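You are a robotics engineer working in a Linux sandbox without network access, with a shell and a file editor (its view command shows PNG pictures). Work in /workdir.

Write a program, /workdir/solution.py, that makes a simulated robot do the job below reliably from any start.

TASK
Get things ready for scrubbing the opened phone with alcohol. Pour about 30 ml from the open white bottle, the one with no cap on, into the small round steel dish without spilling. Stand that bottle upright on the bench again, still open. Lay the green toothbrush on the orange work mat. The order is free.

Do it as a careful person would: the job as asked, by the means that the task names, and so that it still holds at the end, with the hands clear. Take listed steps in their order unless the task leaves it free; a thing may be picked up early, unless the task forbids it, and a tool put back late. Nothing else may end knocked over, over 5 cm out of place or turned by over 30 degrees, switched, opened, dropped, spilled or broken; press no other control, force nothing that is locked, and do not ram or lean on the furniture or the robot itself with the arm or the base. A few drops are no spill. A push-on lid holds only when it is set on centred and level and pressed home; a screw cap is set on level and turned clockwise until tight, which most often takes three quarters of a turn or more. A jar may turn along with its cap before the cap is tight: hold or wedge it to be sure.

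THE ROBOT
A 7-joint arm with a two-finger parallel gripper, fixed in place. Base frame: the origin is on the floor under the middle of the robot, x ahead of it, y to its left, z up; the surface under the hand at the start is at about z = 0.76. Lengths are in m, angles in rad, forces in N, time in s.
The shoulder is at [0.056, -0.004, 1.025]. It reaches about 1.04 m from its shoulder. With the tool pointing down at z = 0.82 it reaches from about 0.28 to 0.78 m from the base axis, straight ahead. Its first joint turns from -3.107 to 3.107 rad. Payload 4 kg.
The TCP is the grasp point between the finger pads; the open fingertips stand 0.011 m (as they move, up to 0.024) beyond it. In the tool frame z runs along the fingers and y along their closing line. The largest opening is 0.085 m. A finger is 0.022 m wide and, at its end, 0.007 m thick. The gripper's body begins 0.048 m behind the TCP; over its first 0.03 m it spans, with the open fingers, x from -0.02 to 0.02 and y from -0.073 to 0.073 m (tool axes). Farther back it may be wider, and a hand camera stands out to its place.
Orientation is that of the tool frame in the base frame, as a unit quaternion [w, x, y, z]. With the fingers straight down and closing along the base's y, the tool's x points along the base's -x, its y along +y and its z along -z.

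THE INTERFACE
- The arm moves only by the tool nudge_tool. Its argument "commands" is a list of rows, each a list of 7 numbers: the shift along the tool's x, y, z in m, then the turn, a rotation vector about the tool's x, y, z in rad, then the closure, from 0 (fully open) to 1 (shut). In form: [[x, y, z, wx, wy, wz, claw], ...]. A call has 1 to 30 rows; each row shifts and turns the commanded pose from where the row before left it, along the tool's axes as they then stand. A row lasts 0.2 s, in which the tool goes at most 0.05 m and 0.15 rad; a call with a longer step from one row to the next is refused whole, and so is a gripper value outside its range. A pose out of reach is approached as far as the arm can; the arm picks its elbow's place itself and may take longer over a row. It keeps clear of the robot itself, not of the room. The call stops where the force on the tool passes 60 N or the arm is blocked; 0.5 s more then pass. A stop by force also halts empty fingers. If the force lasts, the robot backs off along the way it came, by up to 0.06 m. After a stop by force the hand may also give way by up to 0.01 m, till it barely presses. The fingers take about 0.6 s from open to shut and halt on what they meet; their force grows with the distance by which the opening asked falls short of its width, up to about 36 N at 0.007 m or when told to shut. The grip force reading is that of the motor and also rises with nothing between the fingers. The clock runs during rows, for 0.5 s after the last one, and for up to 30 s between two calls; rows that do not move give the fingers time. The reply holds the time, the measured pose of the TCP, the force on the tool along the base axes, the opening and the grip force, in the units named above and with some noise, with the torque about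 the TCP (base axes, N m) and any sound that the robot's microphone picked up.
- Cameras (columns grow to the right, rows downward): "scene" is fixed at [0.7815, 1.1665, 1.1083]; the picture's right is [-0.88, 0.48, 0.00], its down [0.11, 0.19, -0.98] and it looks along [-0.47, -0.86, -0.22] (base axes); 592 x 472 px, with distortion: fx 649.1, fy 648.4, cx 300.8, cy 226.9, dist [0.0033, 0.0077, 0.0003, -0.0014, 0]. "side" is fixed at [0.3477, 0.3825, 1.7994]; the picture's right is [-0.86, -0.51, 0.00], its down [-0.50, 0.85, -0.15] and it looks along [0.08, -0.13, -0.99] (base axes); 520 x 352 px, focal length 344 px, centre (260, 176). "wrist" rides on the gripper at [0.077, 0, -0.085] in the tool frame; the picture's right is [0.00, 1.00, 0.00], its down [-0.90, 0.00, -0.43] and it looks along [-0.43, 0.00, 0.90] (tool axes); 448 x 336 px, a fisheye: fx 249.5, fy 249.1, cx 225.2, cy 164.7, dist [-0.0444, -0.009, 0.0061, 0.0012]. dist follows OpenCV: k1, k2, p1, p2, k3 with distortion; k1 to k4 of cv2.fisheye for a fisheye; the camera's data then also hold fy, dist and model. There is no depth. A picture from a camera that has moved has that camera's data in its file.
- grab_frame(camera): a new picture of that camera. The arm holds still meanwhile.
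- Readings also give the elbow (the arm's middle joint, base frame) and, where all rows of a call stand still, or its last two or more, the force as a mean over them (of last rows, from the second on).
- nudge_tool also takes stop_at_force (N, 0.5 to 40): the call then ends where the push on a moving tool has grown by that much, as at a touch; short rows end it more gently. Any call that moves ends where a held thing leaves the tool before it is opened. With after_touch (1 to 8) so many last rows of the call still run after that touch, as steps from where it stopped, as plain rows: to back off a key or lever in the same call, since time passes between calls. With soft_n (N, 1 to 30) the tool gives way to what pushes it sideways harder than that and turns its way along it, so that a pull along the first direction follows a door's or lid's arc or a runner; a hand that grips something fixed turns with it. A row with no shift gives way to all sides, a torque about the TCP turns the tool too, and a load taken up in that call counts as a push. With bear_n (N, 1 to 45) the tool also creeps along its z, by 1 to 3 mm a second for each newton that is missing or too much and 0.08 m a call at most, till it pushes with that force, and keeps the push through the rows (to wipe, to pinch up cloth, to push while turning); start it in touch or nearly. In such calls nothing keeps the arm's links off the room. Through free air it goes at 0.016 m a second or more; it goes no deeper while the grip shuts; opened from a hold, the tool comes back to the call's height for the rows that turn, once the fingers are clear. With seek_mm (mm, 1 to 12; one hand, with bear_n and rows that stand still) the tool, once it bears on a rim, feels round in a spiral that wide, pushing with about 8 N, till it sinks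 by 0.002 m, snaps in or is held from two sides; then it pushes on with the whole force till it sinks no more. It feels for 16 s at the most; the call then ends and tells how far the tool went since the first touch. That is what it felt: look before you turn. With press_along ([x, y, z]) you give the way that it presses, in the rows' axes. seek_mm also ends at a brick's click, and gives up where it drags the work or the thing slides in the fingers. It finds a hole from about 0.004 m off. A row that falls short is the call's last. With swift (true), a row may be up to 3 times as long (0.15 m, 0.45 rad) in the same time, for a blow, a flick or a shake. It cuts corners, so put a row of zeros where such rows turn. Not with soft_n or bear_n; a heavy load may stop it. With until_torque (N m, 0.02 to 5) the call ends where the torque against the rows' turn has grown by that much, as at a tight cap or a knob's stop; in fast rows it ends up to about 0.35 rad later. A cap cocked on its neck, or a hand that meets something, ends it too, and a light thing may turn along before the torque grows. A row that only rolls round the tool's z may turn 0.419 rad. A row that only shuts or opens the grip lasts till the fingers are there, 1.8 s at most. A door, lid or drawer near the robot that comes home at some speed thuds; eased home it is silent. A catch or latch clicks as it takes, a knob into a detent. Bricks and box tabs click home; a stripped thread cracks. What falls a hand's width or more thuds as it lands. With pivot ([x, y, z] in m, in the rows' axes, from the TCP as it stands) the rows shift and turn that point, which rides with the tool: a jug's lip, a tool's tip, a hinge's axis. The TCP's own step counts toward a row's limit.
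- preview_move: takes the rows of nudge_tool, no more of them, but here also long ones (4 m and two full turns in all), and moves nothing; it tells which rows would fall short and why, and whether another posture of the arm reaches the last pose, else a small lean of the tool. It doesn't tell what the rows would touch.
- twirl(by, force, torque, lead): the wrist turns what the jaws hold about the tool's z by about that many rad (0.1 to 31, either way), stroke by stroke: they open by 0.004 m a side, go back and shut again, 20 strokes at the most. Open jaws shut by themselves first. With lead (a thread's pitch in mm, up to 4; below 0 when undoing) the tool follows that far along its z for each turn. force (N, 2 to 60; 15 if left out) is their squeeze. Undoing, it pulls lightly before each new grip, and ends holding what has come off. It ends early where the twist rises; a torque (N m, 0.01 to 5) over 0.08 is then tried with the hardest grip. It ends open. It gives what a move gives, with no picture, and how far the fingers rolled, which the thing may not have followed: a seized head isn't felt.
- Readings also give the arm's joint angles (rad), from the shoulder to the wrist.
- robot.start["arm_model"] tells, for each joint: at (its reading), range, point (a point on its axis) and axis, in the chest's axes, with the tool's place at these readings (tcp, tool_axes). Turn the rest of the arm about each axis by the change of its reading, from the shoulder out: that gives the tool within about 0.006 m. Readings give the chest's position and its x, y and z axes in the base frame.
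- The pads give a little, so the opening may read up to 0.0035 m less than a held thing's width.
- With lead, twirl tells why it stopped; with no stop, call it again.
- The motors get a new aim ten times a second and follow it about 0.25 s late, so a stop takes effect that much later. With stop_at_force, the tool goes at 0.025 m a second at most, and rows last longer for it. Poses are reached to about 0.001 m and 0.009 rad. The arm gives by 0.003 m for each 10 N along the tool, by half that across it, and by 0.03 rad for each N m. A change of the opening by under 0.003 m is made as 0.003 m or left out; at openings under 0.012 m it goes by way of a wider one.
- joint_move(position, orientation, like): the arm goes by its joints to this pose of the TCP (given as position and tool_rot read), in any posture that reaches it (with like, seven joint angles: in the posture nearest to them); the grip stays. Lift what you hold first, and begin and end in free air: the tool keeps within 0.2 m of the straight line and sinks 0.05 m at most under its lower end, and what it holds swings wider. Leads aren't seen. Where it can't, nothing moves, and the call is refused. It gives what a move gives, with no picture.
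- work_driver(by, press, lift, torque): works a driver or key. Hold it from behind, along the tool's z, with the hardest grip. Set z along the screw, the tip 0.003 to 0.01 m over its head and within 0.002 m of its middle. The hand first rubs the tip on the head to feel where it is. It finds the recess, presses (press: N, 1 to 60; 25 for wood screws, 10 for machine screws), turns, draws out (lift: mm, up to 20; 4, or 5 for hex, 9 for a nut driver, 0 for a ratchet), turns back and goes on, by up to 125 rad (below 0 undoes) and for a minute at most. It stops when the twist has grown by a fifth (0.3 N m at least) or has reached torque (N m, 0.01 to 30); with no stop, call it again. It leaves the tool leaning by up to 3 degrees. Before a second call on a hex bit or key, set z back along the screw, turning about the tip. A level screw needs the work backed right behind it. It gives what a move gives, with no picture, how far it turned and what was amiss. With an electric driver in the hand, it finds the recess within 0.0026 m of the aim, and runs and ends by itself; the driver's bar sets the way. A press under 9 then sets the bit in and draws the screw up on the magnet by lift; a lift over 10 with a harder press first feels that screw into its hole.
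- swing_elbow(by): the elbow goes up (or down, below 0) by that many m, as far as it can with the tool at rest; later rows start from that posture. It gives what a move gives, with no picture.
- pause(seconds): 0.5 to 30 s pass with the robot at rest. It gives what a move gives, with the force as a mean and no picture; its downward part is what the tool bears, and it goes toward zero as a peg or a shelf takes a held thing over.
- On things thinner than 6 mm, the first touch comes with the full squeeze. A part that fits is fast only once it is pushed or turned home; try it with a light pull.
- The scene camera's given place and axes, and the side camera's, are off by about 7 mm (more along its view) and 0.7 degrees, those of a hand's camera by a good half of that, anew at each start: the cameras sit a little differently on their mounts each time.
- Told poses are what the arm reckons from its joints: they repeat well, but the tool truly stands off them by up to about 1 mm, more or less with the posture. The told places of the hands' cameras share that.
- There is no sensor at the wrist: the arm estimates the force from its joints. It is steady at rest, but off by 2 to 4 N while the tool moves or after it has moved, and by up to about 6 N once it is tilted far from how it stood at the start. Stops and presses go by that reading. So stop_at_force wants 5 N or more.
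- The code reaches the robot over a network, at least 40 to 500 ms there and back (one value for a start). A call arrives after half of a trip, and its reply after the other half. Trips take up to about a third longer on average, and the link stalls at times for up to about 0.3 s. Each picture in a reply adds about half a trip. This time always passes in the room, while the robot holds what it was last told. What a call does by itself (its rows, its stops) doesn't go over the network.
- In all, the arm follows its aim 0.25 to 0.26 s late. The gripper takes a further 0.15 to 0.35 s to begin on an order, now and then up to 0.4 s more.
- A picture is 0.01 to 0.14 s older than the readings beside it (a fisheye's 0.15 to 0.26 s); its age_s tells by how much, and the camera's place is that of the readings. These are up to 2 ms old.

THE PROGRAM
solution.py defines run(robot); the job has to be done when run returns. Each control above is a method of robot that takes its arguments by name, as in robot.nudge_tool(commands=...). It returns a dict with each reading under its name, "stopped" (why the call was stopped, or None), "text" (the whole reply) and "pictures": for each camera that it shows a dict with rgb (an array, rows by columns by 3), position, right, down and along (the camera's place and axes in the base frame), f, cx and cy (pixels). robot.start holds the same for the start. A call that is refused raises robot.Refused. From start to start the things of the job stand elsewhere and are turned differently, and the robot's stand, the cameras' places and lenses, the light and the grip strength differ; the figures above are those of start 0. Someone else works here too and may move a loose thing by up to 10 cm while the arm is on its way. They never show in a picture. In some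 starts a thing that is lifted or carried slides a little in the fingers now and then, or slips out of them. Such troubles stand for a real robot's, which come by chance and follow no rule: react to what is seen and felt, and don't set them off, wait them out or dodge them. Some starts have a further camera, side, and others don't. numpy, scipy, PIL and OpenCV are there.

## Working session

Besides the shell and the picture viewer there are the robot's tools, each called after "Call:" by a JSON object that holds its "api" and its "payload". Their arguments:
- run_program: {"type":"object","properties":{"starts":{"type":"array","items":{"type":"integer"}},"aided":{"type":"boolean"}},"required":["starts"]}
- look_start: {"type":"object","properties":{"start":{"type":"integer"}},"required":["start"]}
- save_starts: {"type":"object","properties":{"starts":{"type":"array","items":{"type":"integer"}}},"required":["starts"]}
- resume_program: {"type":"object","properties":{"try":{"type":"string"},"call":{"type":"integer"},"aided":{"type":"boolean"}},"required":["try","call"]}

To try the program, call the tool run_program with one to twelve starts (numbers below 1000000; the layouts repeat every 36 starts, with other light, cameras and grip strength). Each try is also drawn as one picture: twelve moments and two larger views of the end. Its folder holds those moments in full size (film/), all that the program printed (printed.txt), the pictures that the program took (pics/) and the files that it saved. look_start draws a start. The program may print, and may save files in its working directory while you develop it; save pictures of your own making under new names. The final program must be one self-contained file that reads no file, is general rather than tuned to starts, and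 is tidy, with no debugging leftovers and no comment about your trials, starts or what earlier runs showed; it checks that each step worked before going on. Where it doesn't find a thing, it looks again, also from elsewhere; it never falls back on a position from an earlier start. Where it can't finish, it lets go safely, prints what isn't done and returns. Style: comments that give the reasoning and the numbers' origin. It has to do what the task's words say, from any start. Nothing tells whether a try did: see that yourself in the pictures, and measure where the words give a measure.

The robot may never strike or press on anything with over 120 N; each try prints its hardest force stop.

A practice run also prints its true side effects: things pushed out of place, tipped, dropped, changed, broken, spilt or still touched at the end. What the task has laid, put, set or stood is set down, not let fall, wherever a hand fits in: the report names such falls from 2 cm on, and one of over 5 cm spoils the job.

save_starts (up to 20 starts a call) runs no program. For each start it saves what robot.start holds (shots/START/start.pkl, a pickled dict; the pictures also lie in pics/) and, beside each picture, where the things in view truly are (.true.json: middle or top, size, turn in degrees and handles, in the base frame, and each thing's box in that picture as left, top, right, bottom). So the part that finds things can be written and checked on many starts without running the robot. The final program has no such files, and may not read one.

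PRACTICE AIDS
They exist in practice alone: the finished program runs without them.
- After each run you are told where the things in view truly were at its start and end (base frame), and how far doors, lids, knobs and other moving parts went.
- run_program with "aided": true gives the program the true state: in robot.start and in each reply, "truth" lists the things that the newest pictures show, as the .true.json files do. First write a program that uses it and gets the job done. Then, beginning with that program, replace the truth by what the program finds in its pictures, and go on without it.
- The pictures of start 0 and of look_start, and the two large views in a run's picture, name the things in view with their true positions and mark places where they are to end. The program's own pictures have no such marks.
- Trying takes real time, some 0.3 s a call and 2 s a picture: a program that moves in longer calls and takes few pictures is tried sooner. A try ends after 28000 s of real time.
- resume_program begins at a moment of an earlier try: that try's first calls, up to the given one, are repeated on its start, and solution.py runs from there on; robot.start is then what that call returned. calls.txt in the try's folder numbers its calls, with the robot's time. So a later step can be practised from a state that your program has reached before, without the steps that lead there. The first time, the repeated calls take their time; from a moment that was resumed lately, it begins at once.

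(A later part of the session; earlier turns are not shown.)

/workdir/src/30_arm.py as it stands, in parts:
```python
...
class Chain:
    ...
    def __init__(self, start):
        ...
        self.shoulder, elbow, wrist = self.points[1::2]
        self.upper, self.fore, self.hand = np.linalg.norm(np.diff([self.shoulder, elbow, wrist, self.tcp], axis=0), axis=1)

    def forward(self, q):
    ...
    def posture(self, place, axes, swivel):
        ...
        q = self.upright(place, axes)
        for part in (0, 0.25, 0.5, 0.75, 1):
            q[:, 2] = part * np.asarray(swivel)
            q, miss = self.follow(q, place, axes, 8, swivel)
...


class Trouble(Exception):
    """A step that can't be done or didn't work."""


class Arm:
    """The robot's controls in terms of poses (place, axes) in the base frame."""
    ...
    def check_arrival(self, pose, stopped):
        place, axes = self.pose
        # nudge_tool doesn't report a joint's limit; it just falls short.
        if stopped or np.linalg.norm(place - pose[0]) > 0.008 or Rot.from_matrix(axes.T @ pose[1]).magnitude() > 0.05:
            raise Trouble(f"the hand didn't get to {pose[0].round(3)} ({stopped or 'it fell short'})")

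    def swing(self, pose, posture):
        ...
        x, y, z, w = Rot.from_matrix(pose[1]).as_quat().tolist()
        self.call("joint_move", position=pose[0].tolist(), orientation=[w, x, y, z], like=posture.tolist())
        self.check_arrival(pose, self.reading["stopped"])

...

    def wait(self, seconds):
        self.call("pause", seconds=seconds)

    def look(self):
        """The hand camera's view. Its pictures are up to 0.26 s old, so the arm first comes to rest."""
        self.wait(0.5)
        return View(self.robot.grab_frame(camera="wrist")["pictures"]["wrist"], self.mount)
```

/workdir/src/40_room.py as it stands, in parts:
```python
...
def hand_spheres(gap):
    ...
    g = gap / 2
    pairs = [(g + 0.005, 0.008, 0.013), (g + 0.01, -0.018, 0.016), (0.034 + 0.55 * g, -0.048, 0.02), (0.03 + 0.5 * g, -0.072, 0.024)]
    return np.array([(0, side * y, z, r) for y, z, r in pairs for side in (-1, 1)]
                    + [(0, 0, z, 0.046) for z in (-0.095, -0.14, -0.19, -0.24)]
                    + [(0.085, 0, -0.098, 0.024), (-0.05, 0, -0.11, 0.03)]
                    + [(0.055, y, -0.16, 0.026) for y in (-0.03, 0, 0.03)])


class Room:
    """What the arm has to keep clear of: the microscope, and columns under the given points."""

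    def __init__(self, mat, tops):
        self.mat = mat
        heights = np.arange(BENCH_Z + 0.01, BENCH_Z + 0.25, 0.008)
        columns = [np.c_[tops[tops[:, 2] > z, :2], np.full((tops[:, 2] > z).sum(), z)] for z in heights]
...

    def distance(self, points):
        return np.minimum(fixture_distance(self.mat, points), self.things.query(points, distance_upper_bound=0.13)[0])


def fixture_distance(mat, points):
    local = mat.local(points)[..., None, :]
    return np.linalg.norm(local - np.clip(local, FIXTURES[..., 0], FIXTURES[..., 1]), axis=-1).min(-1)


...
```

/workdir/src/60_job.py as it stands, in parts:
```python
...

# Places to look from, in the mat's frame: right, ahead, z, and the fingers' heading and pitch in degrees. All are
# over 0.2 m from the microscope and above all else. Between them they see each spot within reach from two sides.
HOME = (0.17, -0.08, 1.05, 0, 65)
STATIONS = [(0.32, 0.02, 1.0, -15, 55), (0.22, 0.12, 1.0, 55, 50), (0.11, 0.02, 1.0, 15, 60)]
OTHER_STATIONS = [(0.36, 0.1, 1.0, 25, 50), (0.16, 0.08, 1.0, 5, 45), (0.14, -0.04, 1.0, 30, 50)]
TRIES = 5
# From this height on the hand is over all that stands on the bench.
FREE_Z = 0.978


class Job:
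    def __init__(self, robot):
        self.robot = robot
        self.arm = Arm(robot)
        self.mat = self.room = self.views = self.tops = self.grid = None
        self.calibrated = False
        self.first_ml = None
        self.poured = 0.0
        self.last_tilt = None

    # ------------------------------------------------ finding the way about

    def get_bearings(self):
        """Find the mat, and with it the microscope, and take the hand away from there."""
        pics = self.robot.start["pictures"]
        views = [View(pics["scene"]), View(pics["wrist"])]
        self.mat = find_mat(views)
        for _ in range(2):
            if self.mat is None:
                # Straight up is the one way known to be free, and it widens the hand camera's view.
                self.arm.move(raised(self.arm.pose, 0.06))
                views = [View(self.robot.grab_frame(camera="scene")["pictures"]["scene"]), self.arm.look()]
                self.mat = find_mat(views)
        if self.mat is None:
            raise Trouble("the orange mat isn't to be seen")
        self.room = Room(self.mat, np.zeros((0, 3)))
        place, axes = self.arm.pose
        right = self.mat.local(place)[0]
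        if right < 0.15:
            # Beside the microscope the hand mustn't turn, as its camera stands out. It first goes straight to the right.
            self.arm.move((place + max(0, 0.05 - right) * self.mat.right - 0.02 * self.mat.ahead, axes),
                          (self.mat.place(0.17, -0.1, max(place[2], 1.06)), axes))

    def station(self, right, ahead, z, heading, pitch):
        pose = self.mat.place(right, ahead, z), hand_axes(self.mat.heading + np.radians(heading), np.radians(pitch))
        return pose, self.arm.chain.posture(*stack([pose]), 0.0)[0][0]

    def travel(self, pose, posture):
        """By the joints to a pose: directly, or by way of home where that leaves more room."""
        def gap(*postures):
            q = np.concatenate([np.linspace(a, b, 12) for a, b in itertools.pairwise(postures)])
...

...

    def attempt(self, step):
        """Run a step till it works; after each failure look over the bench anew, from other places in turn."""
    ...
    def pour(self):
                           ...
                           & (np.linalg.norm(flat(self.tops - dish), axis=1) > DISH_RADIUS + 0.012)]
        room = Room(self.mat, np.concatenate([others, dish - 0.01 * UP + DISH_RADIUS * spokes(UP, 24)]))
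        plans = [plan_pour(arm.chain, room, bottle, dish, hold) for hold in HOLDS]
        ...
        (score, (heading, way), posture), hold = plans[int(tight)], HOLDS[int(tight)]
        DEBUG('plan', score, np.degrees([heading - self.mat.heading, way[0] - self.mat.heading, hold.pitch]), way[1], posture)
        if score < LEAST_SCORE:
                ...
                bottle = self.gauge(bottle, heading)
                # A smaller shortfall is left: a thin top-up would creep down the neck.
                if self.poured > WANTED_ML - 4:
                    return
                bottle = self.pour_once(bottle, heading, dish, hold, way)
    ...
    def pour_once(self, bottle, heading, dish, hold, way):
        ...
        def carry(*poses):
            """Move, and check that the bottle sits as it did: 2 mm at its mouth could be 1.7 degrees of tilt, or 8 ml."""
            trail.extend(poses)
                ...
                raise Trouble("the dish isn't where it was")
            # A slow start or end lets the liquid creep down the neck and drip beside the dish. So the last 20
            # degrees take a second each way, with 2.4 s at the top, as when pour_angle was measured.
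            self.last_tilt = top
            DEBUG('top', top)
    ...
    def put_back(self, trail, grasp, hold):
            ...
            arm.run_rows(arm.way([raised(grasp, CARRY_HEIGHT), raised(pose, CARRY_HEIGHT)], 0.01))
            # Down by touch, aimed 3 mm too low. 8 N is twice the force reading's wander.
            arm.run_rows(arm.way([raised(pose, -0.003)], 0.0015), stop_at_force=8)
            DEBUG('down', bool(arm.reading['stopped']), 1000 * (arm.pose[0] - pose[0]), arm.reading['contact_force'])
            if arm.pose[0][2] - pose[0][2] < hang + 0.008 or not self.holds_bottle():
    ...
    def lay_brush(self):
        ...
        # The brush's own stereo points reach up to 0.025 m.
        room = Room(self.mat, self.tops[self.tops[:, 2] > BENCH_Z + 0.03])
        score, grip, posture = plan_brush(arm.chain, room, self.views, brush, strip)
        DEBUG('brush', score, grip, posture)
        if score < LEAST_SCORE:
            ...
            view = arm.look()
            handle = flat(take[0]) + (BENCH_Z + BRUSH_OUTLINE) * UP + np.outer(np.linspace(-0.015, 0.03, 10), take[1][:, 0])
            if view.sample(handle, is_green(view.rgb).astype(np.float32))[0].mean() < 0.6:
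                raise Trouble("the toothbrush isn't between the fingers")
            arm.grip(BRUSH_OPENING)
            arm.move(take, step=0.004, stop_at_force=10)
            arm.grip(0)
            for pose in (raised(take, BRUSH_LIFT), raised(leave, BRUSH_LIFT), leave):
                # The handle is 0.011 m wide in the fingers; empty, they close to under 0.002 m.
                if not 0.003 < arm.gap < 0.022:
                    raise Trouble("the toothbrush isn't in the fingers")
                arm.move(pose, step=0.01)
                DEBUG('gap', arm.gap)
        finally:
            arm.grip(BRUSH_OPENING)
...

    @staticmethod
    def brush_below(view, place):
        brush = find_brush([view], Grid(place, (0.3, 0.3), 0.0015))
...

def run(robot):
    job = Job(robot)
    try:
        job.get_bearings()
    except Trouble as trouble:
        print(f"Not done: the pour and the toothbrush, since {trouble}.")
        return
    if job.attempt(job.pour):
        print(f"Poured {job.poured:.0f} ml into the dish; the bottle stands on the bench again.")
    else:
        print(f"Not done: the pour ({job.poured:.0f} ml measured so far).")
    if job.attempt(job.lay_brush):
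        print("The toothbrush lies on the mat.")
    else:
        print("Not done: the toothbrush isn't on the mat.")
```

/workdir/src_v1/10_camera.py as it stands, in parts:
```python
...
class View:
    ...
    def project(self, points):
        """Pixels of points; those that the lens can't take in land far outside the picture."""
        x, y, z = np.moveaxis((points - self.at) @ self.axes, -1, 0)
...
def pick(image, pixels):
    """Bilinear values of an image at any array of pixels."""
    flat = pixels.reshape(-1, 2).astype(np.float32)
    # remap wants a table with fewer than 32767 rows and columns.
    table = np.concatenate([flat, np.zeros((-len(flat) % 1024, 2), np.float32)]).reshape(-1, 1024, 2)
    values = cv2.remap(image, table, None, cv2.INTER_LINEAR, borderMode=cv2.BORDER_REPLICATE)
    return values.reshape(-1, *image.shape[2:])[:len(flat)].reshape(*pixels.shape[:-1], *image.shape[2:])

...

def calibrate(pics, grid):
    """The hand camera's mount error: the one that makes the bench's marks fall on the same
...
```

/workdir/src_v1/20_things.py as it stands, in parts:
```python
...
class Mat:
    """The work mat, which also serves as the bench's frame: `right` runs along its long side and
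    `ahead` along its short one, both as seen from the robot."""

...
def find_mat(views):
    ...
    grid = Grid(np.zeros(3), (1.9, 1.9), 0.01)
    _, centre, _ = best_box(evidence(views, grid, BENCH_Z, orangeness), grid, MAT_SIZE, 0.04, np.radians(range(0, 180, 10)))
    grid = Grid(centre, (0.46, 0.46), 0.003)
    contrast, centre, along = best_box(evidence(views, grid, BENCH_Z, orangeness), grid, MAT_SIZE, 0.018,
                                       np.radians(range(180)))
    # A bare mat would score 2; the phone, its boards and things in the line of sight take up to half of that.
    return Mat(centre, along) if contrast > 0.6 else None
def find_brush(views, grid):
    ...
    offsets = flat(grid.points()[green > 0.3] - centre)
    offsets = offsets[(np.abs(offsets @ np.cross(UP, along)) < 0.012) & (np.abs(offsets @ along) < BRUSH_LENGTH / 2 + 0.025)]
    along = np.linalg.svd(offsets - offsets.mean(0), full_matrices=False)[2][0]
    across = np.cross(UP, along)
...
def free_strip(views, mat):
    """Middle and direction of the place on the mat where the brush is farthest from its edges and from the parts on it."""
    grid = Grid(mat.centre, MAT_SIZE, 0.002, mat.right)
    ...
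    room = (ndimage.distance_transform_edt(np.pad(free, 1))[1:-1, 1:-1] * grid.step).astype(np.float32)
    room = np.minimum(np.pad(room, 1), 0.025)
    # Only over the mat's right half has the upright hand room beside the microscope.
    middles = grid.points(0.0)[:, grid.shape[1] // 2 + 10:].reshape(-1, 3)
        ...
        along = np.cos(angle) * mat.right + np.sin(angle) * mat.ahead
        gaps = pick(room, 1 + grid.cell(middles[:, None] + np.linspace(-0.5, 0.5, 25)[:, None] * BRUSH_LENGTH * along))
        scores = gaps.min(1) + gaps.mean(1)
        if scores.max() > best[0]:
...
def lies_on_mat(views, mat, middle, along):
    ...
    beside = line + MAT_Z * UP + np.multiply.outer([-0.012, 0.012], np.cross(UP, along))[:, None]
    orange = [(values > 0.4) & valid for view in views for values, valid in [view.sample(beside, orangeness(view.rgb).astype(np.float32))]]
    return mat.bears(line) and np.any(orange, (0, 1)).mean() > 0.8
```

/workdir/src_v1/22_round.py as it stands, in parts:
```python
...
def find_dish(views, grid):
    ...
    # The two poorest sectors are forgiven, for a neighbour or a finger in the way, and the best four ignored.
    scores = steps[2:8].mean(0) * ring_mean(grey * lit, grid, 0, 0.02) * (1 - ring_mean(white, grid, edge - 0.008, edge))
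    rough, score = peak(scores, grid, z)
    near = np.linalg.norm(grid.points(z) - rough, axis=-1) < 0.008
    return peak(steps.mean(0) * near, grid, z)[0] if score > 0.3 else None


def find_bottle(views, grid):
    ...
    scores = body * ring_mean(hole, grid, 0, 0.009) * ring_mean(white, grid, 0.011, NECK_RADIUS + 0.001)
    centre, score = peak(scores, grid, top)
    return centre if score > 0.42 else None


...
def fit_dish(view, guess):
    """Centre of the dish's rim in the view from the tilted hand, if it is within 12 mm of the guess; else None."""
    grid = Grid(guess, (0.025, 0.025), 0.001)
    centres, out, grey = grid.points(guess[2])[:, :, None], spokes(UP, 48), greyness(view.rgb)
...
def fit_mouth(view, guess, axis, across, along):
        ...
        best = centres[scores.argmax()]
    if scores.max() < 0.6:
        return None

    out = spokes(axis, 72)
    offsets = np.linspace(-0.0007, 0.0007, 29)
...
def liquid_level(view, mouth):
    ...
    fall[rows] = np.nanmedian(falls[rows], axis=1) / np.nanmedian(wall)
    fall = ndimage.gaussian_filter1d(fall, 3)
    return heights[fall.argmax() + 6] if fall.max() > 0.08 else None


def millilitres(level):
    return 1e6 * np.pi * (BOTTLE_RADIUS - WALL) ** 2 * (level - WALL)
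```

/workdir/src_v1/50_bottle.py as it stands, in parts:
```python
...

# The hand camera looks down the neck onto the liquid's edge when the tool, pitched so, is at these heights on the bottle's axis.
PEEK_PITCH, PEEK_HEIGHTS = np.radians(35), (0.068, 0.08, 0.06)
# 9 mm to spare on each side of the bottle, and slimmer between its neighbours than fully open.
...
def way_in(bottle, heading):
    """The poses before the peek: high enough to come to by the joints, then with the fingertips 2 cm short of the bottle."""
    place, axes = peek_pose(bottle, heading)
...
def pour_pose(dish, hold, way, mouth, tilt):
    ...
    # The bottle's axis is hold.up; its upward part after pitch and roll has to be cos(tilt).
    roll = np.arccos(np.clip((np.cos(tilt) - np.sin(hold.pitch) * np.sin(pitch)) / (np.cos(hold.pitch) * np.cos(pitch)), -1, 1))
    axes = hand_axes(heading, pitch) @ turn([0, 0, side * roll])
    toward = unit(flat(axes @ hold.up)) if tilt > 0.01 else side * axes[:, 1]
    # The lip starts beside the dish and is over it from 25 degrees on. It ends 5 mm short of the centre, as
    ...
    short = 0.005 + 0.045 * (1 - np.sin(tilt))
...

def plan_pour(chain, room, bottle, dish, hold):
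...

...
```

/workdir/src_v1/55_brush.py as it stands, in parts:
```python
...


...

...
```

```bash
cd /workdir; cat > src/00_head.py <<'E'
"""Pour 30 ml from the open bottle into the steel dish, stand the bottle up again, and lay the toothbrush on the mat.

The hand camera first looks over the bench from several places. These views correct the camera's error on its mount,
locate the things, and map by stereo what stands in the way. The grasps and the pour are then chosen among many
headings for the room that they leave. The amount is measured: the camera looks down the bottle's neck at the liquid's
level before and after the pour, the tilt is worked out from the first reading, and a shortfall is topped up.
Each step is checked, and after a failure the bench is looked over anew.

Lengths are in m and, unless said otherwise, in the base frame. A pose is (place, matrix of the tool's axes).
"""
import itertools

import cv2
import numpy as np
from scipy import ndimage
from scipy.optimize import least_squares
from scipy.spatial import cKDTree
from scipy.spatial.transform import Rotation as Rot

WANTED_ML = 30.0
UP = np.array([0.0, 0.0, 1.0])
BENCH_Z = 0.76

# The things' outer sizes.
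MAT_SIZE, MAT_Z = (0.257, 0.207), BENCH_Z + 0.002
BOTTLE_HEIGHT, BOTTLE_RADIUS = 0.115, 0.027
DISH_RADIUS, DISH_HEIGHT = 0.0335, 0.023
BRUSH_LENGTH = 0.185
# The bottle's build, measured in close views; its wall is as thick as its rim is wide.
NECK_RADIUS, NECK_LENGTH, SHOULDER_HEIGHT, WALL = 0.0135, 0.015, 0.078, 0.0016
# The height at which the lying brush is widest, which is where the cameras see its outline.
BRUSH_OUTLINE = 0.007


class Trouble(Exception):
    """A step that can't be done or didn't work."""


class Slipped(Exception):
    """The held thing has shifted in the fingers."""


def unit(v):
    return v / np.linalg.norm(v, axis=-1, keepdims=True)


def flat(v):
    return np.asarray(v) * [1.0, 1.0, 0.0]


def turn(rotvec):
    return Rot.from_rotvec(rotvec).as_matrix()


def vertex(three):
    """Offset of the peak of the parabola through three samples from the middle one."""
    bend = three[0] - 2 * three[1] + three[2]
    return float(np.clip(0.5 * (three[0] - three[2]) / bend, -1, 1)) if bend < 0 else 0.0
E
python - <<'E'
def edit(p,*pairs):
    s=open(p).read()
    for a,b in pairs:
        assert s.count(a)==1,(p,a,s.count(a))
        s=s.replace(a,b)
    open(p,'w').write(s)

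edit('src/10_camera.py',
('''    flat = pixels.reshape(-1, 2).astype(np.float32)
''','''    listed = pixels.reshape(-1, 2).astype(np.float32)
'''),
('''np.concatenate([flat, np.zeros((-len(flat) % 1024, 2), np.float32)])''','''np.concatenate([listed, np.zeros((-len(listed) % 1024, 2), np.float32)])'''),
('[:len(flat)]','[:len(listed)]'),
('''        """Pixels of points; those that the lens can't take in land far outside the picture."""''',
 '''        """Pixels of points. Those beyond the picture's corners (1.15 rad off the fisheye's axis, 1 rad off the
        others') are put far outside it, since the lens's polynomial would fold them back in."""'''),
)
s=open('src/10_camera.py').read()
s=s[:s.index('def calibrate')]+'''def shared_marks(first, second, grid, reach):
    """Pixels in each of two views of the same marks on the bench. Both views are laid flat on the grid, and patches
    of 25 cells (31 mm, a few stains of the wood) round the first one's corners are sought within `reach` cells."""
    half = 12
    wide = half + reach
    images, both = [], np.zeros(grid.shape, np.uint8)
    both[wide:-wide, wide:-wide] = 1
    for view in (first, second):
        image, valid = view.sample(grid.points(), view.rgb.astype(np.float32).mean(2))
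        images.append(np.log(cv2.GaussianBlur(image, (0, 0), 0.9) + 12))
        both &= cv2.erode(valid.astype(np.uint8), np.ones((2 * half + 7,) * 2), borderValue=0)
    corners = cv2.goodFeaturesToTrack(images[0], 120, 0.002, 12, mask=both, blockSize=9)
    found = []
    for x, y in [] if corners is None else corners[:, 0].astype(int):
        match = cv2.matchTemplate(images[1][y - wide:y + wide + 1, x - wide:x + wide + 1],
                                  images[0][y - half:y + half + 1, x - half:x + half + 1], cv2.TM_CCOEFF_NORMED)
        _, best, _, (mx, my) = cv2.minMaxLoc(match)
        if best > 0.75 and 0 < mx < 2 * reach and 0 < my < 2 * reach:
            found.append([x, y, x - reach + mx + vertex(match[my, mx - 1:mx + 2]),
                          y - reach + my + vertex(match[my - 1:my + 2, mx])])
    cells = np.reshape(found, (-1, 4)).T
    return first.project(grid.place(*cells[:2])), second.project(grid.place(*cells[2:]))


def calibrate(pics, grid):
    """The hand camera's mount error: the one that makes the bench's marks fall on the same
    spots from all views. Returns it with the marks' median disagreement."""
    def gaps(mount, pairs):
        views = [View(pic, mount) for pic in pics]
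        # Many of the marks lie on the mat and on thin parts, so they are taken to be at the mat's height.
        return np.concatenate([(views[i].on_plane(a, MAT_Z) - views[j].on_plane(b, MAT_Z))[:, :2].ravel()
                               for i, j, a, b in pairs])

    mount = np.zeros(6)
    # The first round searches 20 cells (25 mm, three times the mount's usual error), the second refines.
    for reach in (20, 5):
        pairs = [(i, j, *shared_marks(View(pics[i], mount), View(pics[j], mount), grid, reach))
                 for i, j in itertools.combinations(range(len(pics)), 2)]
        if sum(len(pair[2]) for pair in pairs) < 50:
            return mount, np.inf
        # Marks on things that stand proud of the bench are outliers, hence the robust loss.
        for scale in (0.002, 0.0005):
            mount = least_squares(gaps, mount, loss="cauchy", f_scale=scale, x_scale=0.005, args=(pairs,)).x
    return mount, np.median(np.abs(gaps(mount, pairs)))
'''
open('src/10_camera.py','w').write(s)

edit('src/20_things.py',
('''    """The work mat, which also serves as the bench's frame: `right` runs along its long side and
    `ahead` along its short one, both as seen from the robot."""''',
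'''    """The work mat's frame: `right` runs along its long side and `ahead` along its short one, both as seen from
    the robot. The mat as first found also serves as the bench's frame."""'''),
('''    _, centre, _ = best_box(evidence(views, grid, BENCH_Z, orangeness), grid, MAT_SIZE, 0.04, np.radians(range(0, 180, 10)))
    grid = Grid(centre, (0.46, 0.46), 0.003)
    contrast, centre, along = best_box(evidence(views, grid, BENCH_Z, orangeness), grid, MAT_SIZE, 0.018,
                                       np.radians(range(180)))
''','''    orange = evidence(views, grid, BENCH_Z, orangeness)
    _, centre, _ = best_box(orange, grid, MAT_SIZE, 0.04, np.radians(range(0, 180, 10)))
    grid = Grid(centre, (0.46, 0.46), 0.003)
    # A long side of the mat faces whoever works at it. That settles which is which where part of it is hidden.
    angles = np.arctan2(centre[1], centre[0]) + np.radians(range(45, 135))
    contrast, centre, along = best_box(evidence(views, grid, BENCH_Z, orangeness), grid, MAT_SIZE, 0.018, angles)
'''),
('''    offsets = offsets[(np.abs(offsets @ np.cross(UP, along)) < 0.012) & (np.abs(offsets @ along) < BRUSH_LENGTH / 2 + 0.025)]
''','''    offsets = offsets[np.abs(offsets @ np.cross(UP, along)) < 0.012]
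    offsets = offsets[np.abs(offsets @ along) < BRUSH_LENGTH / 2 + 0.025]
'''),
('''    """Middle and direction of the place on the mat where the brush is farthest from its edges and from the parts on it."""''',
 '''    """Middle and direction of the strip of the mat that is farthest from its edges and from the parts on it."""'''),
('''    room = np.minimum(np.pad(room, 1), 0.025)
''','''    # 0.025 m is all the room that the opened fingers take.
    room = np.minimum(np.pad(room, 1), 0.025)
'''),
('''        gaps = pick(room, 1 + grid.cell(middles[:, None] + np.linspace(-0.5, 0.5, 25)[:, None] * BRUSH_LENGTH * along))
''','''        lines = middles[:, None] + np.outer(np.linspace(-0.5, 0.5, 25), BRUSH_LENGTH * along)
        gaps = pick(room, 1 + grid.cell(lines))
'''),
('''    orange = [(values > 0.4) & valid for view in views for values, valid in [view.sample(beside, orangeness(view.rgb).astype(np.float32))]]
    return mat.bears(line) and np.any(orange, (0, 1)).mean() > 0.8
''','''    samples = [view.sample(beside, orangeness(view.rgb).astype(np.float32)) for view in views]
    return mat.bears(line) and np.any([(values > 0.4) & valid for values, valid in samples], (0, 1)).mean() > 0.8
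'''))

edit('src/22_round.py',
('''    scores = steps[2:8].mean(0) * ring_mean(grey * lit, grid, 0, 0.02) * (1 - ring_mean(white, grid, edge - 0.008, edge))
''','''    scores = steps[2:8].mean(0) * ring_mean(grey * lit, grid, 0, 0.02)
    scores *= 1 - ring_mean(white, grid, edge - 0.008, edge)
'''),
('''    rough, score = peak(scores, grid, z)
''','''    rough, score = peak(scores, grid, z)
    DEBUG('dish', score)
'''),
('''    centre, score = peak(scores, grid, top)
''','''    centre, score = peak(scores, grid, top)
    DEBUG('bottle', score)
'''),
('''    fall = ndimage.gaussian_filter1d(fall, 3)
''','''    fall = ndimage.gaussian_filter1d(fall, 3)
    DEBUG('fall', fall.max())
'''),
('''    if scores.max() < 0.6:
        return None

''','''    DEBUG('rim', scores.max())
    if scores.max() < 0.6:
        return None

'''))

edit('src/30_arm.py',
('''class Trouble(Exception):
    """A step that can't be done or didn't work."""


''',''),
('''        self.upper, self.fore, self.hand = np.linalg.norm(np.diff([self.shoulder, elbow, wrist, self.tcp], axis=0), axis=1)
''','''        self.upper, self.fore, self.hand = map(np.linalg.norm, (elbow - self.shoulder, wrist - elbow, self.tcp - wrist))
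'''),
('''        for part in (0, 0.25, 0.5, 0.75, 1):
''','''        # The elbow is swivelled in steps, so that it stays up.
        for part in (0, 0.25, 0.5, 0.75, 1):
'''))
E
cat > t_marg.py <<'E'
exec(open('dev.py').read())
import os
rec={}
def DEBUG(k,*a): rec.setdefault(k,[]).append(a[0])
for d in sorted(glob.glob('runs/01[5-7]*')):
    log=pickle.load(open(d+'/log.pkl','rb')); P=wpics(log)
    if '60' in d: P=P[1:]
    S=log[0][2]['pictures']; mat=find_mat([View(S['side']),View(S['wrist'])])
    pics=[P[i] for i in (0,1,4,7)]
    m,mis=calibrate(pics,Grid(mat.place(.18,.13,0),(.62,.56),.00125,mat.right))
    V=[View(p,m) for p in pics]; mat=find_mat(V); g=Grid(mat.place(0.17, 0.12, 0), (0.76, 0.66), 0.002, mat.right)
    b=find_bottle(V,g); ds=find_dish(V,g)
    bb=b
    for p in P[10:14]:
        v=View(p,m); bb=fit_mouth(v,flat(bb)+(BENCH_Z+BOTTLE_HEIGHT)*UP,UP,.008,.004)
    l=liquid_level(v,bb)
    print(d,'mis %.4f'%mis,'bottle %.2f dish %.2f'%(rec['bottle'][-1],rec['dish'][-1]),'rims',np.round(rec['rim'][-4:],2),'fall %.2f'%rec['fall'][-1],'ml %.1f'%millilitres(l),(bb-b).round(4))
E
python t_marg.py
```

```text
runs/015_start15 mis 0.0007 bottle 0.68 dish 0.61 rims [1.15 1.24 1.42 1.48] fall 0.22 ml 83.9 [-0.0005  0.0008  0.0008]
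runs/015_start22 mis 0.0007 bottle 0.75 dish 0.62 rims [1.21 1.42 1.44 1.48] fall 0.18 ml 80.9 [ 0.0006 -0.0001  0.0006]
runs/015_start26 mis 0.0009 bottle 0.75 dish 0.62 rims [1.19 1.43 1.48 1.47] fall 0.30 ml 105.7 [ 0.0004  0.001  -0.0015]
runs/015_start7 mis 0.0008 bottle 0.71 dish 0.66 rims [1.21 1.45 1.48 1.47] fall 0.30 ml 103.2 [-0.0003  0.001   0.0001]
runs/015_start8 mis 0.0009 bottle 0.74 dish 0.51 rims [1.17 1.46 1.47 1.48] fall 0.28 ml 102.2 [ 0.0012  0.0013 -0.0003]
runs/016_start46 mis 0.0007 bottle 0.87 dish 0.59 rims [1.12 1.21 1.36 1.41] fall 0.19 ml 81.9 [-0.0006  0.0007  0.0007]
runs/016_start48 mis 0.0010 bottle 0.75 dish 0.59 rims [1.16 1.45 1.48 1.47] fall 0.16 ml 89.5 [ 0.0005  0.0014 -0.0003]
runs/016_start55 mis 0.0010 bottle 0.74 dish 0.60 rims [1.19 1.43 1.46 1.47] fall 0.19 ml 103.2 [-0.      0.002  -0.0018]
runs/016_start59 mis 0.0010 bottle 0.84 dish 0.61 rims [1.13 1.24 1.47 1.47] fall 0.17 ml 85.4 [ 0.002  0.001 -0.   ]
runs/016_start63 mis 0.0007 bottle 0.83 dish 0.61 rims [1.3  1.2  1.4  1.48] fall 0.24 ml 93.0 [0.0005 0.0005 0.0013]
runs/017_start43 mis 0.0008 bottle 0.72 dish 0.62 rims [1.27 1.46 1.49 1.47] fall 0.30 ml 102.2 [ 0.0018  0.0017 -0.0011]
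runs/017_start51 mis 0.0007 bottle 0.74 dish 0.62 rims [1.26 1.31 1.47 1.49] fall 0.26 ml 100.1 [ 0.0006 -0.0004  0.0014]
runs/017_start57 mis 0.0007 bottle 0.79 dish 0.58 rims [1.19 1.43 1.46 1.47] fall 0.25 ml 91.0 [-0.0007  0.0001  0.001 ]
runs/017_start58 mis 0.0008 bottle 0.72 dish 0.60 rims [1.07 1.27 1.42 1.44] fall 0.17 ml 91.5 [-0.0007  0.0004 -0.    ]
runs/017_start60 mis 0.0008 bottle 0.88 dish 0.59 rims [1.13 1.43 1.46 1.47] fall 0.19 ml 96.6 [-0.0002 -0.0004  0.0006]
runs/017_start62 mis 0.0007 bottle 0.80 dish 0.59 rims [1.1  1.42 1.46 1.46] fall 0.20 ml 103.2 [ 0.0009 -0.0008  0.0011]
runs/017_start68 mis 0.0008 bottle 0.82 dish 0.58 rims [1.15 1.42 1.45 1.47] fall 0.26 ml 105.7 [0.0024 0.0006 0.0003]
runs/017_start74 mis 0.0008 bottle 0.86 dish 0.63 rims [1.19 1.44 1.46 1.47] fall 0.20 ml 80.9 [-0.     -0.0011  0.0009]
```

```bash
cd /workdir; python - <<'E'
def edit(p,*pairs):
    s=open(p).read()
    for a,b in pairs:
        assert s.count(a)==1,(p,a,s.count(a))
        s=s.replace(a,b)
    open(p,'w').write(s)

edit('src/22_round.py',
('''    return peak(steps.mean(0) * near, grid, z)[0] if score > 0.3 else None
''','''    # The dish scores about 0.6; the bar is half of that.
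    return peak(steps.mean(0) * near, grid, z)[0] if score > 0.3 else None
'''),
('''    return centre if score > 0.42 else None
''','''    # Each factor is about 0.9 on the open bottle; the bar is at 0.75 each.
    return centre if score > 0.42 else None
'''),
('''    """Centre of the dish's rim in the view from the tilted hand, if it is within 12 mm of the guess; else None."""''',
 '''    """Centre of the dish's rim in the view from the tilted hand, if it is within 12 mm of the guess; else None.
    Grey inside and wood outside all round would score 1; the bar is at 0.4."""'''),
('''    if scores.max() < 0.6:
        return None

    out = spokes(axis, 72)
''','''    # A perfect rim scores 1.5.
    if scores.max() < 0.6:
        return None

    # The rim's inner and outer edges then give the centre to a fraction of a pixel.
    out = spokes(axis, 72)
'''),
('''    return heights[fall.argmax() + 6] if fall.max() > 0.08 else None
''','''    # The edge, blurred, takes off 0.16 of the brightness or more; the bar is half of that.
    return heights[fall.argmax() + 6] if fall.max() > 0.08 else None
'''),
('''def millilitres(level):
''','''def millilitres(level):
    """What the bottle's straight part holds up to that level."""
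'''))

edit('src/40_room.py',
('''    pairs = [(g + 0.005, 0.008, 0.013), (g + 0.01, -0.018, 0.016), (0.034 + 0.55 * g, -0.048, 0.02), (0.03 + 0.5 * g, -0.072, 0.024)]
    return np.array([(0, side * y, z, r) for y, z, r in pairs for side in (-1, 1)]
                    + [(0, 0, z, 0.046) for z in (-0.095, -0.14, -0.19, -0.24)]
                    + [(0.085, 0, -0.098, 0.024), (-0.05, 0, -0.11, 0.03)]
                    + [(0.055, y, -0.16, 0.026) for y in (-0.03, 0, 0.03)])
''','''    finger = [(g + 0.005, 0.008, 0.013), (g + 0.01, -0.018, 0.016),
              (0.034 + 0.55 * g, -0.048, 0.02), (0.03 + 0.5 * g, -0.072, 0.024)]
    body = [(0, 0, z, 0.046) for z in (-0.095, -0.14, -0.19, -0.24)] + [(-0.05, 0, -0.11, 0.03)]
    camera = [(0.085, 0, -0.098, 0.024)] + [(0.055, y, -0.16, 0.026) for y in (-0.03, 0, 0.03)]
    return np.array([(0, side * y, z, r) for y, z, r in finger for side in (-1, 1)] + body + camera)
'''),
('''    """What the arm has to keep clear of: the microscope, and columns under the given points."""

    def __init__(self, mat, tops):
        self.mat = mat
''','''    """What the arm has to keep clear of: the fixtures, and columns under the given points."""

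    def __init__(self, bench, tops):
        self.bench = bench
'''),
('''        return np.minimum(fixture_distance(self.mat, points), self.things.query(points, distance_upper_bound=0.13)[0])
''','''        to_things = self.things.query(points, distance_upper_bound=0.13)[0]
        return np.minimum(fixture_distance(self.bench, points), to_things)
'''),
('''def fixture_distance(mat, points):
    local = mat.local(points)''','''def fixture_distance(bench, points):
    local = bench.local(points)'''))

edit('src/50_bottle.py',
('''# The hand camera looks down the neck onto the liquid's edge when the tool, pitched so, is at these heights on the bottle's axis.
''','''# With the tool pitched so and at these heights on the bottle's axis, the hand camera's line of sight runs down
# the neck to the far wall, over the levels of a bottle that is a third to two thirds full.
'''),
('''    """The poses before the peek: high enough to come to by the joints, then with the fingertips 2 cm short of the bottle."""''',
 '''    """The poses before the peek: one high enough to come to by the joints, and one with the fingertips
    0.02 m short of the bottle."""'''),
('''    roll = np.arccos(np.clip((np.cos(tilt) - np.sin(hold.pitch) * np.sin(pitch)) / (np.cos(hold.pitch) * np.cos(pitch)), -1, 1))
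    axes = hand_axes(heading, pitch) @ turn([0, 0, side * roll])
''','''    cos_roll = (np.cos(tilt) - np.sin(hold.pitch) * np.sin(pitch)) / (np.cos(hold.pitch) * np.cos(pitch))
    axes = hand_axes(heading, pitch) @ turn([0, 0, side * np.arccos(np.clip(cos_roll, -1, 1))])
'''),
('''    height = max(CARRY_HEIGHT + BOTTLE_HEIGHT * np.cos(tilt) + (BOTTLE_RADIUS - NECK_RADIUS) * np.sin(tilt), DISH_HEIGHT + 0.03)
    lip = flat(dish) - short * toward + (BENCH_Z + height) * UP
''','''    height = CARRY_HEIGHT + BOTTLE_HEIGHT * np.cos(tilt) + (BOTTLE_RADIUS - NECK_RADIUS) * np.sin(tilt)
    lip = flat(dish) - short * toward + (BENCH_Z + max(height, DISH_HEIGHT + 0.03)) * UP
'''),
('''        return [high, *between(high, near, 2), *between(near, peek_pose(bottle, heading), 2), grasp, raised(grasp, CARRY_HEIGHT)]
''','''        return [high, *between(high, near, 2), *between(near, peek_pose(bottle, heading), 2),
                grasp, raised(grasp, CARRY_HEIGHT)]
'''),
('''    headings = list(room.mat.heading + np''','''    headings = list(room.bench.heading + np'''),
('''    """The tilt at which the brisk pour leaves `keep` ml in the bottle. Measured by the liquid's level:
    80 ml stay at 87 degrees and 50.5 ml at 93, in a straight line between."""
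''','''    """The tilt (degrees) at which the pour leaves `keep` ml in the bottle. The liquid's surface, 0.05 m wide and
    0.105 m long, swings about the lip, which makes 4.87 ml a degree. The 65.5 ml that the shoulder holds back
    at 89 degrees are gauged by the level."""
'''))

edit('src/55_brush.py',
('''    return [(middle + offset * along + (z + TIP_REACH) * UP, hand_axes(np.arctan2(along[1], along[0]), np.pi / 2))
''','''    return [(middle + offset * along + (z + TIP_REACH) * UP, hand_axes(np.arctan2(along[1], along[0]), np.pi / 2))
'''),
('''def plan_brush(chain, room, views, brush, strip):
    """(score, grip, posture to begin in): where the hand has room and the fingertips come down on bare bench or mat."""
''','''def plan_brush(chain, room, views, mat, brush, strip):
    """(score, grip, posture to begin in): a grip for which the hand has room, near the brush's middle, where the
    fingertips come down on bare bench or mat."""
'''),
('''        take, leave = brush_poses(room.mat, brush, strip, grip)
        return [raised(take, HOVER), raised(take, HOVER / 2), take, raised(take, BRUSH_LIFT),
                *between(raised(take, BRUSH_LIFT), raised(leave, BRUSH_LIFT), 6), leave, raised(leave, HOVER / 2), raised(leave, HOVER)]
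''','''        take, leave = brush_poses(mat, brush, strip, grip)
        return [raised(take, HOVER), raised(take, HOVER / 2), take, raised(take, BRUSH_LIFT),
                *between(raised(take, BRUSH_LIFT), raised(leave, BRUSH_LIFT), 6),
                leave, raised(leave, HOVER / 2), raised(leave, HOVER)]
'''),
('brush_poses(room.mat, brush, strip, plan[1])','brush_poses(mat, brush, strip, plan[1])'),
('''        held = np.r_[hand, [(x - offset, 0, TIP_REACH - BRUSH_OUTLINE, 0) for x in np.linspace(-0.5, 0.5, 11) * BRUSH_LENGTH]]
''','''        line = [(x * BRUSH_LENGTH - offset, 0, TIP_REACH - BRUSH_OUTLINE, 0) for x in np.linspace(-0.5, 0.5, 11)]
        held = np.r_[hand, line]
'''))

edit('src/30_arm.py',
('''        self.call("joint_move", position=pose[0].tolist(), orientation=[w, x, y, z], like=posture.tolist())
''','''        arguments = dict(position=pose[0].tolist(), orientation=[w, x, y, z], like=posture.tolist())
        try:
            self.call("joint_move", **arguments)
        except Trouble:
            # The joints' way may bulge too far. After going straight there, only the posture is left to change.
            DEBUG('refused')
            self.run_rows(self.way([pose], 0.03))
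            self.call("joint_move", **arguments)
'''),
('''    def look(self):
        """The hand camera's view. Its pictures are up to 0.26 s old, so the arm first comes to rest."""
        self.wait(0.5)
        return View(self.robot.grab_frame(camera="wrist")["pictures"]["wrist"], self.mount)
''','''    def picture(self, camera):
        """A new picture. It may be 0.26 s old, so the arm first comes to rest."""
        self.call("pause", seconds=0.5)
        return self.robot.grab_frame(camera=camera)["pictures"][camera]

    def look(self):
        return View(self.picture("wrist"), self.mount)
'''),
('''    def wait(self, seconds):
        self.call("pause", seconds=seconds)

''',''),
('''        # nudge_tool doesn't report a joint's limit; it just falls short.
        if stopped or np.linalg.norm(place - pose[0]) > 0.008 or Rot.from_matrix(axes.T @ pose[1]).magnitude() > 0.05:
''','''        # At a joint's limit the arm just falls short. The bounds are several times the arm's told accuracy.
        if stopped or np.linalg.norm(place - pose[0]) > 0.008 or Rot.from_matrix(axes.T @ pose[1]).magnitude() > 0.05:
'''))

s=open('src/60_job.py').read()
a=s.index('class Job:'); b=s.index('    def attempt(')
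s=s[:a]+'''class Job:
    def __init__(self, robot):
        self.arm = Arm(robot)
        self.bench = self.mat = self.room = self.views = self.tops = self.grid = None
        self.first_ml = self.last_tilt = None
        self.poured = 0.0

    # ------------------------------------------------ finding the way about

    def get_bearings(self):
        """Find the mat, and with it the fixtures, and take the hand away from them."""
        arm = self.arm
        pics, misjudged = arm.robot.start["pictures"], np.zeros(3)
        for count in range(TRIES):
            if count:
                pics = {camera: arm.picture(camera) for camera in pics}
            # The side camera, where there is one, looks straight down and places the mat best.
            # The hand camera sharpens that, unless the microscope fills its view.
            self.bench = (find_mat([View(pics.get("side", pics["scene"])), View(pics["wrist"])])
                          or find_mat([View(pics["scene"])]))
            place, axes = arm.pose
            if self.bench is None:
                # From higher up the hand camera sees more, and the hand hides less.
                way = [place + 0.03 * UP]
            else:
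                way = [spot + misjudged for spot in way_out(arm.chain, self.bench, place - misjudged, axes)]
            DEBUG('way', len(way), self.bench and self.bench.local(place))
            if arm.run_rows([(spot, axes) for spot in way], stop_at_force=TOUCH):
                # Something is nearer than it was thought to be, on the side from which it pushes.
                misjudged += 0.02 * unit(np.array(arm.reading["contact_force"]) + 1e-6)
                DEBUG('touch', arm.reading['stopped'], arm.reading['contact_force'])
            elif self.bench is not None:
                self.room = Room(self.bench, np.zeros((0, 3)))
                return
        raise Trouble("the orange mat isn't to be seen" if self.bench is None else "the hand is hemmed in")

    def station(self, right, ahead, z, heading, pitch):
        """A place to look from, as its pose and the arm's posture there."""
        axes = hand_axes(self.bench.heading + np.radians(heading), np.radians(pitch))
        pose = self.bench.place(right, ahead, z), axes
        return pose, self.arm.chain.posture(*stack([pose]), 0.0)[0][0]

    def travel(self, pose, posture):
        """By the joints to a pose: directly, or by way of home where that leaves more room."""
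        def gap(*postures):
            q = np.concatenate([np.linspace(a, b, 12) for a, b in itertools.pairwise(postures)])
            return min(0.03, clearance(self.arm.chain, self.room, q, hand_spheres(OPEN)).min())

        home = self.station(*HOME)
        DEBUG('travel', gap(self.arm.joints, home[1], posture), gap(self.arm.joints, posture))
        if gap(self.arm.joints, home[1], posture) > gap(self.arm.joints, posture) + 0.002:
            self.arm.swing(*home)
        self.arm.swing(pose, posture)

    def survey(self, stations):
        """Look over the bench. From each station there are three views 35 mm apart, for the stereo."""
        arm = self.arm
        arm.grip(OPEN)
        self.travel(*self.station(*HOME))
        groups = [[arm.picture("wrist")]]
        for station in stations:
            (place, axes), posture = self.station(*station)
            self.travel((place, axes), posture)
            groups.append([arm.picture("wrist")])
            for side in (axes[:, 1], axes[:, 0]):
                arm.move((place + 0.035 * side, axes))
                groups[-1].append(arm.picture("wrist"))
        pics = [group[0] for group in groups]
        first = self.views is None
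        if first:
            # The grid covers the part of the bench that the views share, at about their resolution.
            shared = Grid(self.bench.place(0.18, 0.13, 0), (0.62, 0.56), 0.00125, self.bench.right)
            arm.mount, misfit = calibrate(pics, shared)
            DEBUG('misfit', misfit)
            # A good fit leaves about 1 mm.
            if misfit > 0.002:
                raise Trouble("the hand camera's views don't agree")
        views = [View(pic, arm.mount) for pic in pics]
        self.mat = find_mat(views)
        if self.mat is None:
            raise Trouble("the orange mat isn't to be seen")
        if first:
            self.bench = self.mat
        self.views = views
        # Things are sought on all of the bench that the arm can reach.
        self.grid = Grid(self.bench.place(0.17, 0.12, 0), (0.76, 0.66), 0.002, self.bench.right)
        triplets = [[View(pic, arm.mount) for pic in group] for group in groups[1:]]
        points = np.concatenate([raised_points(view, others) for view, *others in triplets])
        # The fixtures overhang the bench, so their own points mustn't become columns.
        self.tops = tops_of(points[fixture_distance(self.bench, points) > 0.035])
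        self.room = Room(self.bench, self.tops)

'''+s[b:]
a=s.index('class Slipped(')
s=s[:a]+'''def run(robot):
    job = Job(robot)
    try:
        job.get_bearings()
    except Trouble as trouble:
        print(f"Not done: the pour and the toothbrush, since {trouble}.")
        return
    if not job.attempt(job.pour):
        print(f"Not done: the pour ({job.poured:.0f} ml measured so far).")
    elif job.poured > WANTED_ML + LEEWAY_ML:
        print(f"Not done as asked: {job.poured:.0f} ml went into the dish. The bottle stands on the bench again.")
    else:
        print(f"Poured {job.poured:.0f} ml into the dish; the bottle stands on the bench again.")
    if job.attempt(job.lay_brush):
        print("The toothbrush lies on the mat.")
    else:
        print("Not done: the toothbrush isn't on the mat.")
'''
open('src/60_job.py','w').write(s)
edit('src/60_job.py',
('''# Places to look from, in the mat's frame: right, ahead, z, and the fingers' heading and pitch in degrees. All are
# over 0.2 m from the microscope and above all else. Between them they see each spot within reach from two sides.
''','''# Places to look from, in the bench's frame: right, ahead, z, and the fingers' heading and pitch in degrees. All are
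# 0.17 m or more from the fixtures and above all else. Between them they see each spot within reach from two sides.
'''),
('''TRIES = 5
# From this height on the hand is over all that stands on the bench.
FREE_Z = 0.978
''','''TRIES = 5
# At this height the hand is 0.08 m over the tallest things on the bench.
FREE_Z = 0.978
# The push (N) that counts as a touch: twice what the force reading is off by in motion.
TOUCH = 8
# What passes for "about": a top-up of less than this would be too thin a stream and creep down the neck.
LEEWAY_ML = 5.0
'''),
('''        room = Room(self.mat, np.concatenate([others''','''        room = Room(self.bench, np.concatenate([others'''),
('heading - self.mat.heading, way[0] - self.mat.heading','heading - self.bench.heading, way[0] - self.bench.heading'),
('''                # A smaller shortfall is left: a thin top-up would creep down the neck.
                if self.poured > WANTED_ML - 4:
''','''                if self.poured > WANTED_ML - LEEWAY_ML:
'''),
('''            # Down by touch, aimed 3 mm too low. 8 N is twice the force reading's wander.
            arm.run_rows(arm.way([raised(pose, -0.003)], 0.0015), stop_at_force=8)
''','''            # Down by touch, aimed 3 mm too low, which is what the arm gives under such a push.
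            arm.run_rows(arm.way([raised(pose, -0.003)], 0.0015), stop_at_force=TOUCH)
'''),
('''        room = Room(self.mat, self.tops[self.tops[:, 2] > BENCH_Z + 0.03])
        score, grip, posture = plan_brush(arm.chain, room, self.views, brush, strip)
''','''        room = Room(self.bench, self.tops[self.tops[:, 2] > BENCH_Z + 0.03])
        score, grip, posture = plan_brush(arm.chain, room, self.views, self.mat, brush, strip)
'''),
('''            handle = flat(take[0]) + (BENCH_Z + BRUSH_OUTLINE) * UP + np.outer(np.linspace(-0.015, 0.03, 10), take[1][:, 0])
''','''            handle = take[0] + (BRUSH_OUTLINE - TIP_REACH) * UP + np.outer(np.linspace(-0.015, 0.03, 10), take[1][:, 0])
'''),
('''            arm.move(take, step=0.004, stop_at_force=10)
''','''            arm.move(take, step=0.004, stop_at_force=TOUCH)
'''),
('''            for pose in (raised(take, BRUSH_LIFT), raised(leave, BRUSH_LIFT), leave):
                # The handle is 0.011 m wide in the fingers; empty, they close to under 0.002 m.
                if not 0.003 < arm.gap < 0.022:
                    raise Trouble("the toothbrush isn't in the fingers")
                arm.move(pose, step=0.01)
                DEBUG('gap', arm.gap)
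''','''            for pose in (raised(take, BRUSH_LIFT), raised(leave, BRUSH_LIFT)):
                self.check_brush_held()
                arm.move(pose, step=0.01)
                DEBUG('gap', arm.gap)
            self.check_brush_held()
            # If the brush has slid down in the fingers, it touches early and is let go there.
            arm.run_rows(arm.way([leave], 0.004), stop_at_force=TOUCH)
            DEBUG('laid', arm.reading['stopped'], arm.pose[0] - leave[0])
'''),
('''    @staticmethod
    def brush_below(''','''    def check_brush_held(self):
        # The handle is 0.011 m wide in the fingers; empty, they close to under 0.002 m.
        if not 0.003 < self.arm.gap < 0.022:
            raise Trouble("the toothbrush isn't in the fingers")

    @staticmethod
    def brush_below('''),
('''            """Move, and check that the bottle sits as it did: 2 mm at its mouth could be 1.7 degrees of tilt, or 8 ml."""''',
'''            """Move, and check that the bottle sits as it did: 2 mm at its mouth could be 1.7 degrees, or 8 ml."""'''),
('''            # A slow start or end lets the liquid creep down the neck and drip beside the dish. So the last 20
            # degrees take a second each way, with 2.4 s at the top, as when pour_angle was measured.
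''','''            # A slow start or end lets the liquid creep down the neck and drip beside the dish. So the last 20
            # degrees take a second each way, and 2.4 s at the top let the flow die down.
'''))
E
cat > build.sh <<'E'
#!/bin/bash
# build.sh dev|final
cd /workdir
python - "$1" <<'P'
import sys,glob
parts=[open(f).read().strip('\n') for f in sorted(glob.glob('src/*.py'))]
s='\n\n\n'.join(parts)+'\n'
if sys.argv[1]=='dev': s+=open('rec.py').read()
else: s=''.join(l for l in s.splitlines(True) if 'DEBUG' not in l)
open('solution.py','w').write(s)
P
E
chmod +x build.sh; ./build.sh final; awk 'length>120{print FILENAME": "FNR": "length}' solution.py; python -m pyflakes solution.py 2>&1 | head; ./build.sh dev; python -c "import solution"; python - <<'E'
exec(open('/workdir/dev.py').read())
from common import load
import os
S=sorted(int(s) for s in os.listdir('shots') if int(s)>=1000)
r=[]
for s in S:
    d,T=load(s); q=np.array(d['joint angles']); p=d['position']
    r.append((abs(q[0]-np.arctan2(p[1],p[0])),s,s%36,q.round(2).tolist(),truemat(T).local(np.array(p)).round(2).tolist()))
for x in sorted(r)[-7:]: print(x[1:])
E
```

```text
python3.13: No module named pyflakes
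(1041, 33, [-0.44, 0.25, -1.02, 1.56, 0.21, 1.45, 2.55], [0.36, -0.13, 1.09])
(1053, 9, [-0.48, 0.26, -1.05, 1.52, 0.22, 1.49, 2.57], [0.37, -0.08, 1.1])
(1040, 32, [-0.7, 0.47, -1.31, 1.37, 0.46, 1.63, 2.59], [0.41, -0.1, 1.12])
(1022, 14, [-0.74, 0.59, -1.52, 1.4, 0.59, 1.69, 2.46], [0.08, -0.16, 1.11])
(1058, 14, [-0.79, 0.6, -1.52, 1.41, 0.6, 1.68, 2.49], [0.1, -0.16, 1.1])
(1059, 15, [2.16, -0.75, 1.36, 1.49, 0.74, 1.77, 2.45], [0.42, -0.15, 1.09])
(1050, 6, [2.33, -0.7, 1.49, 1.4, 0.71, 1.75, 2.43], [0.34, -0.15, 1.1])
```

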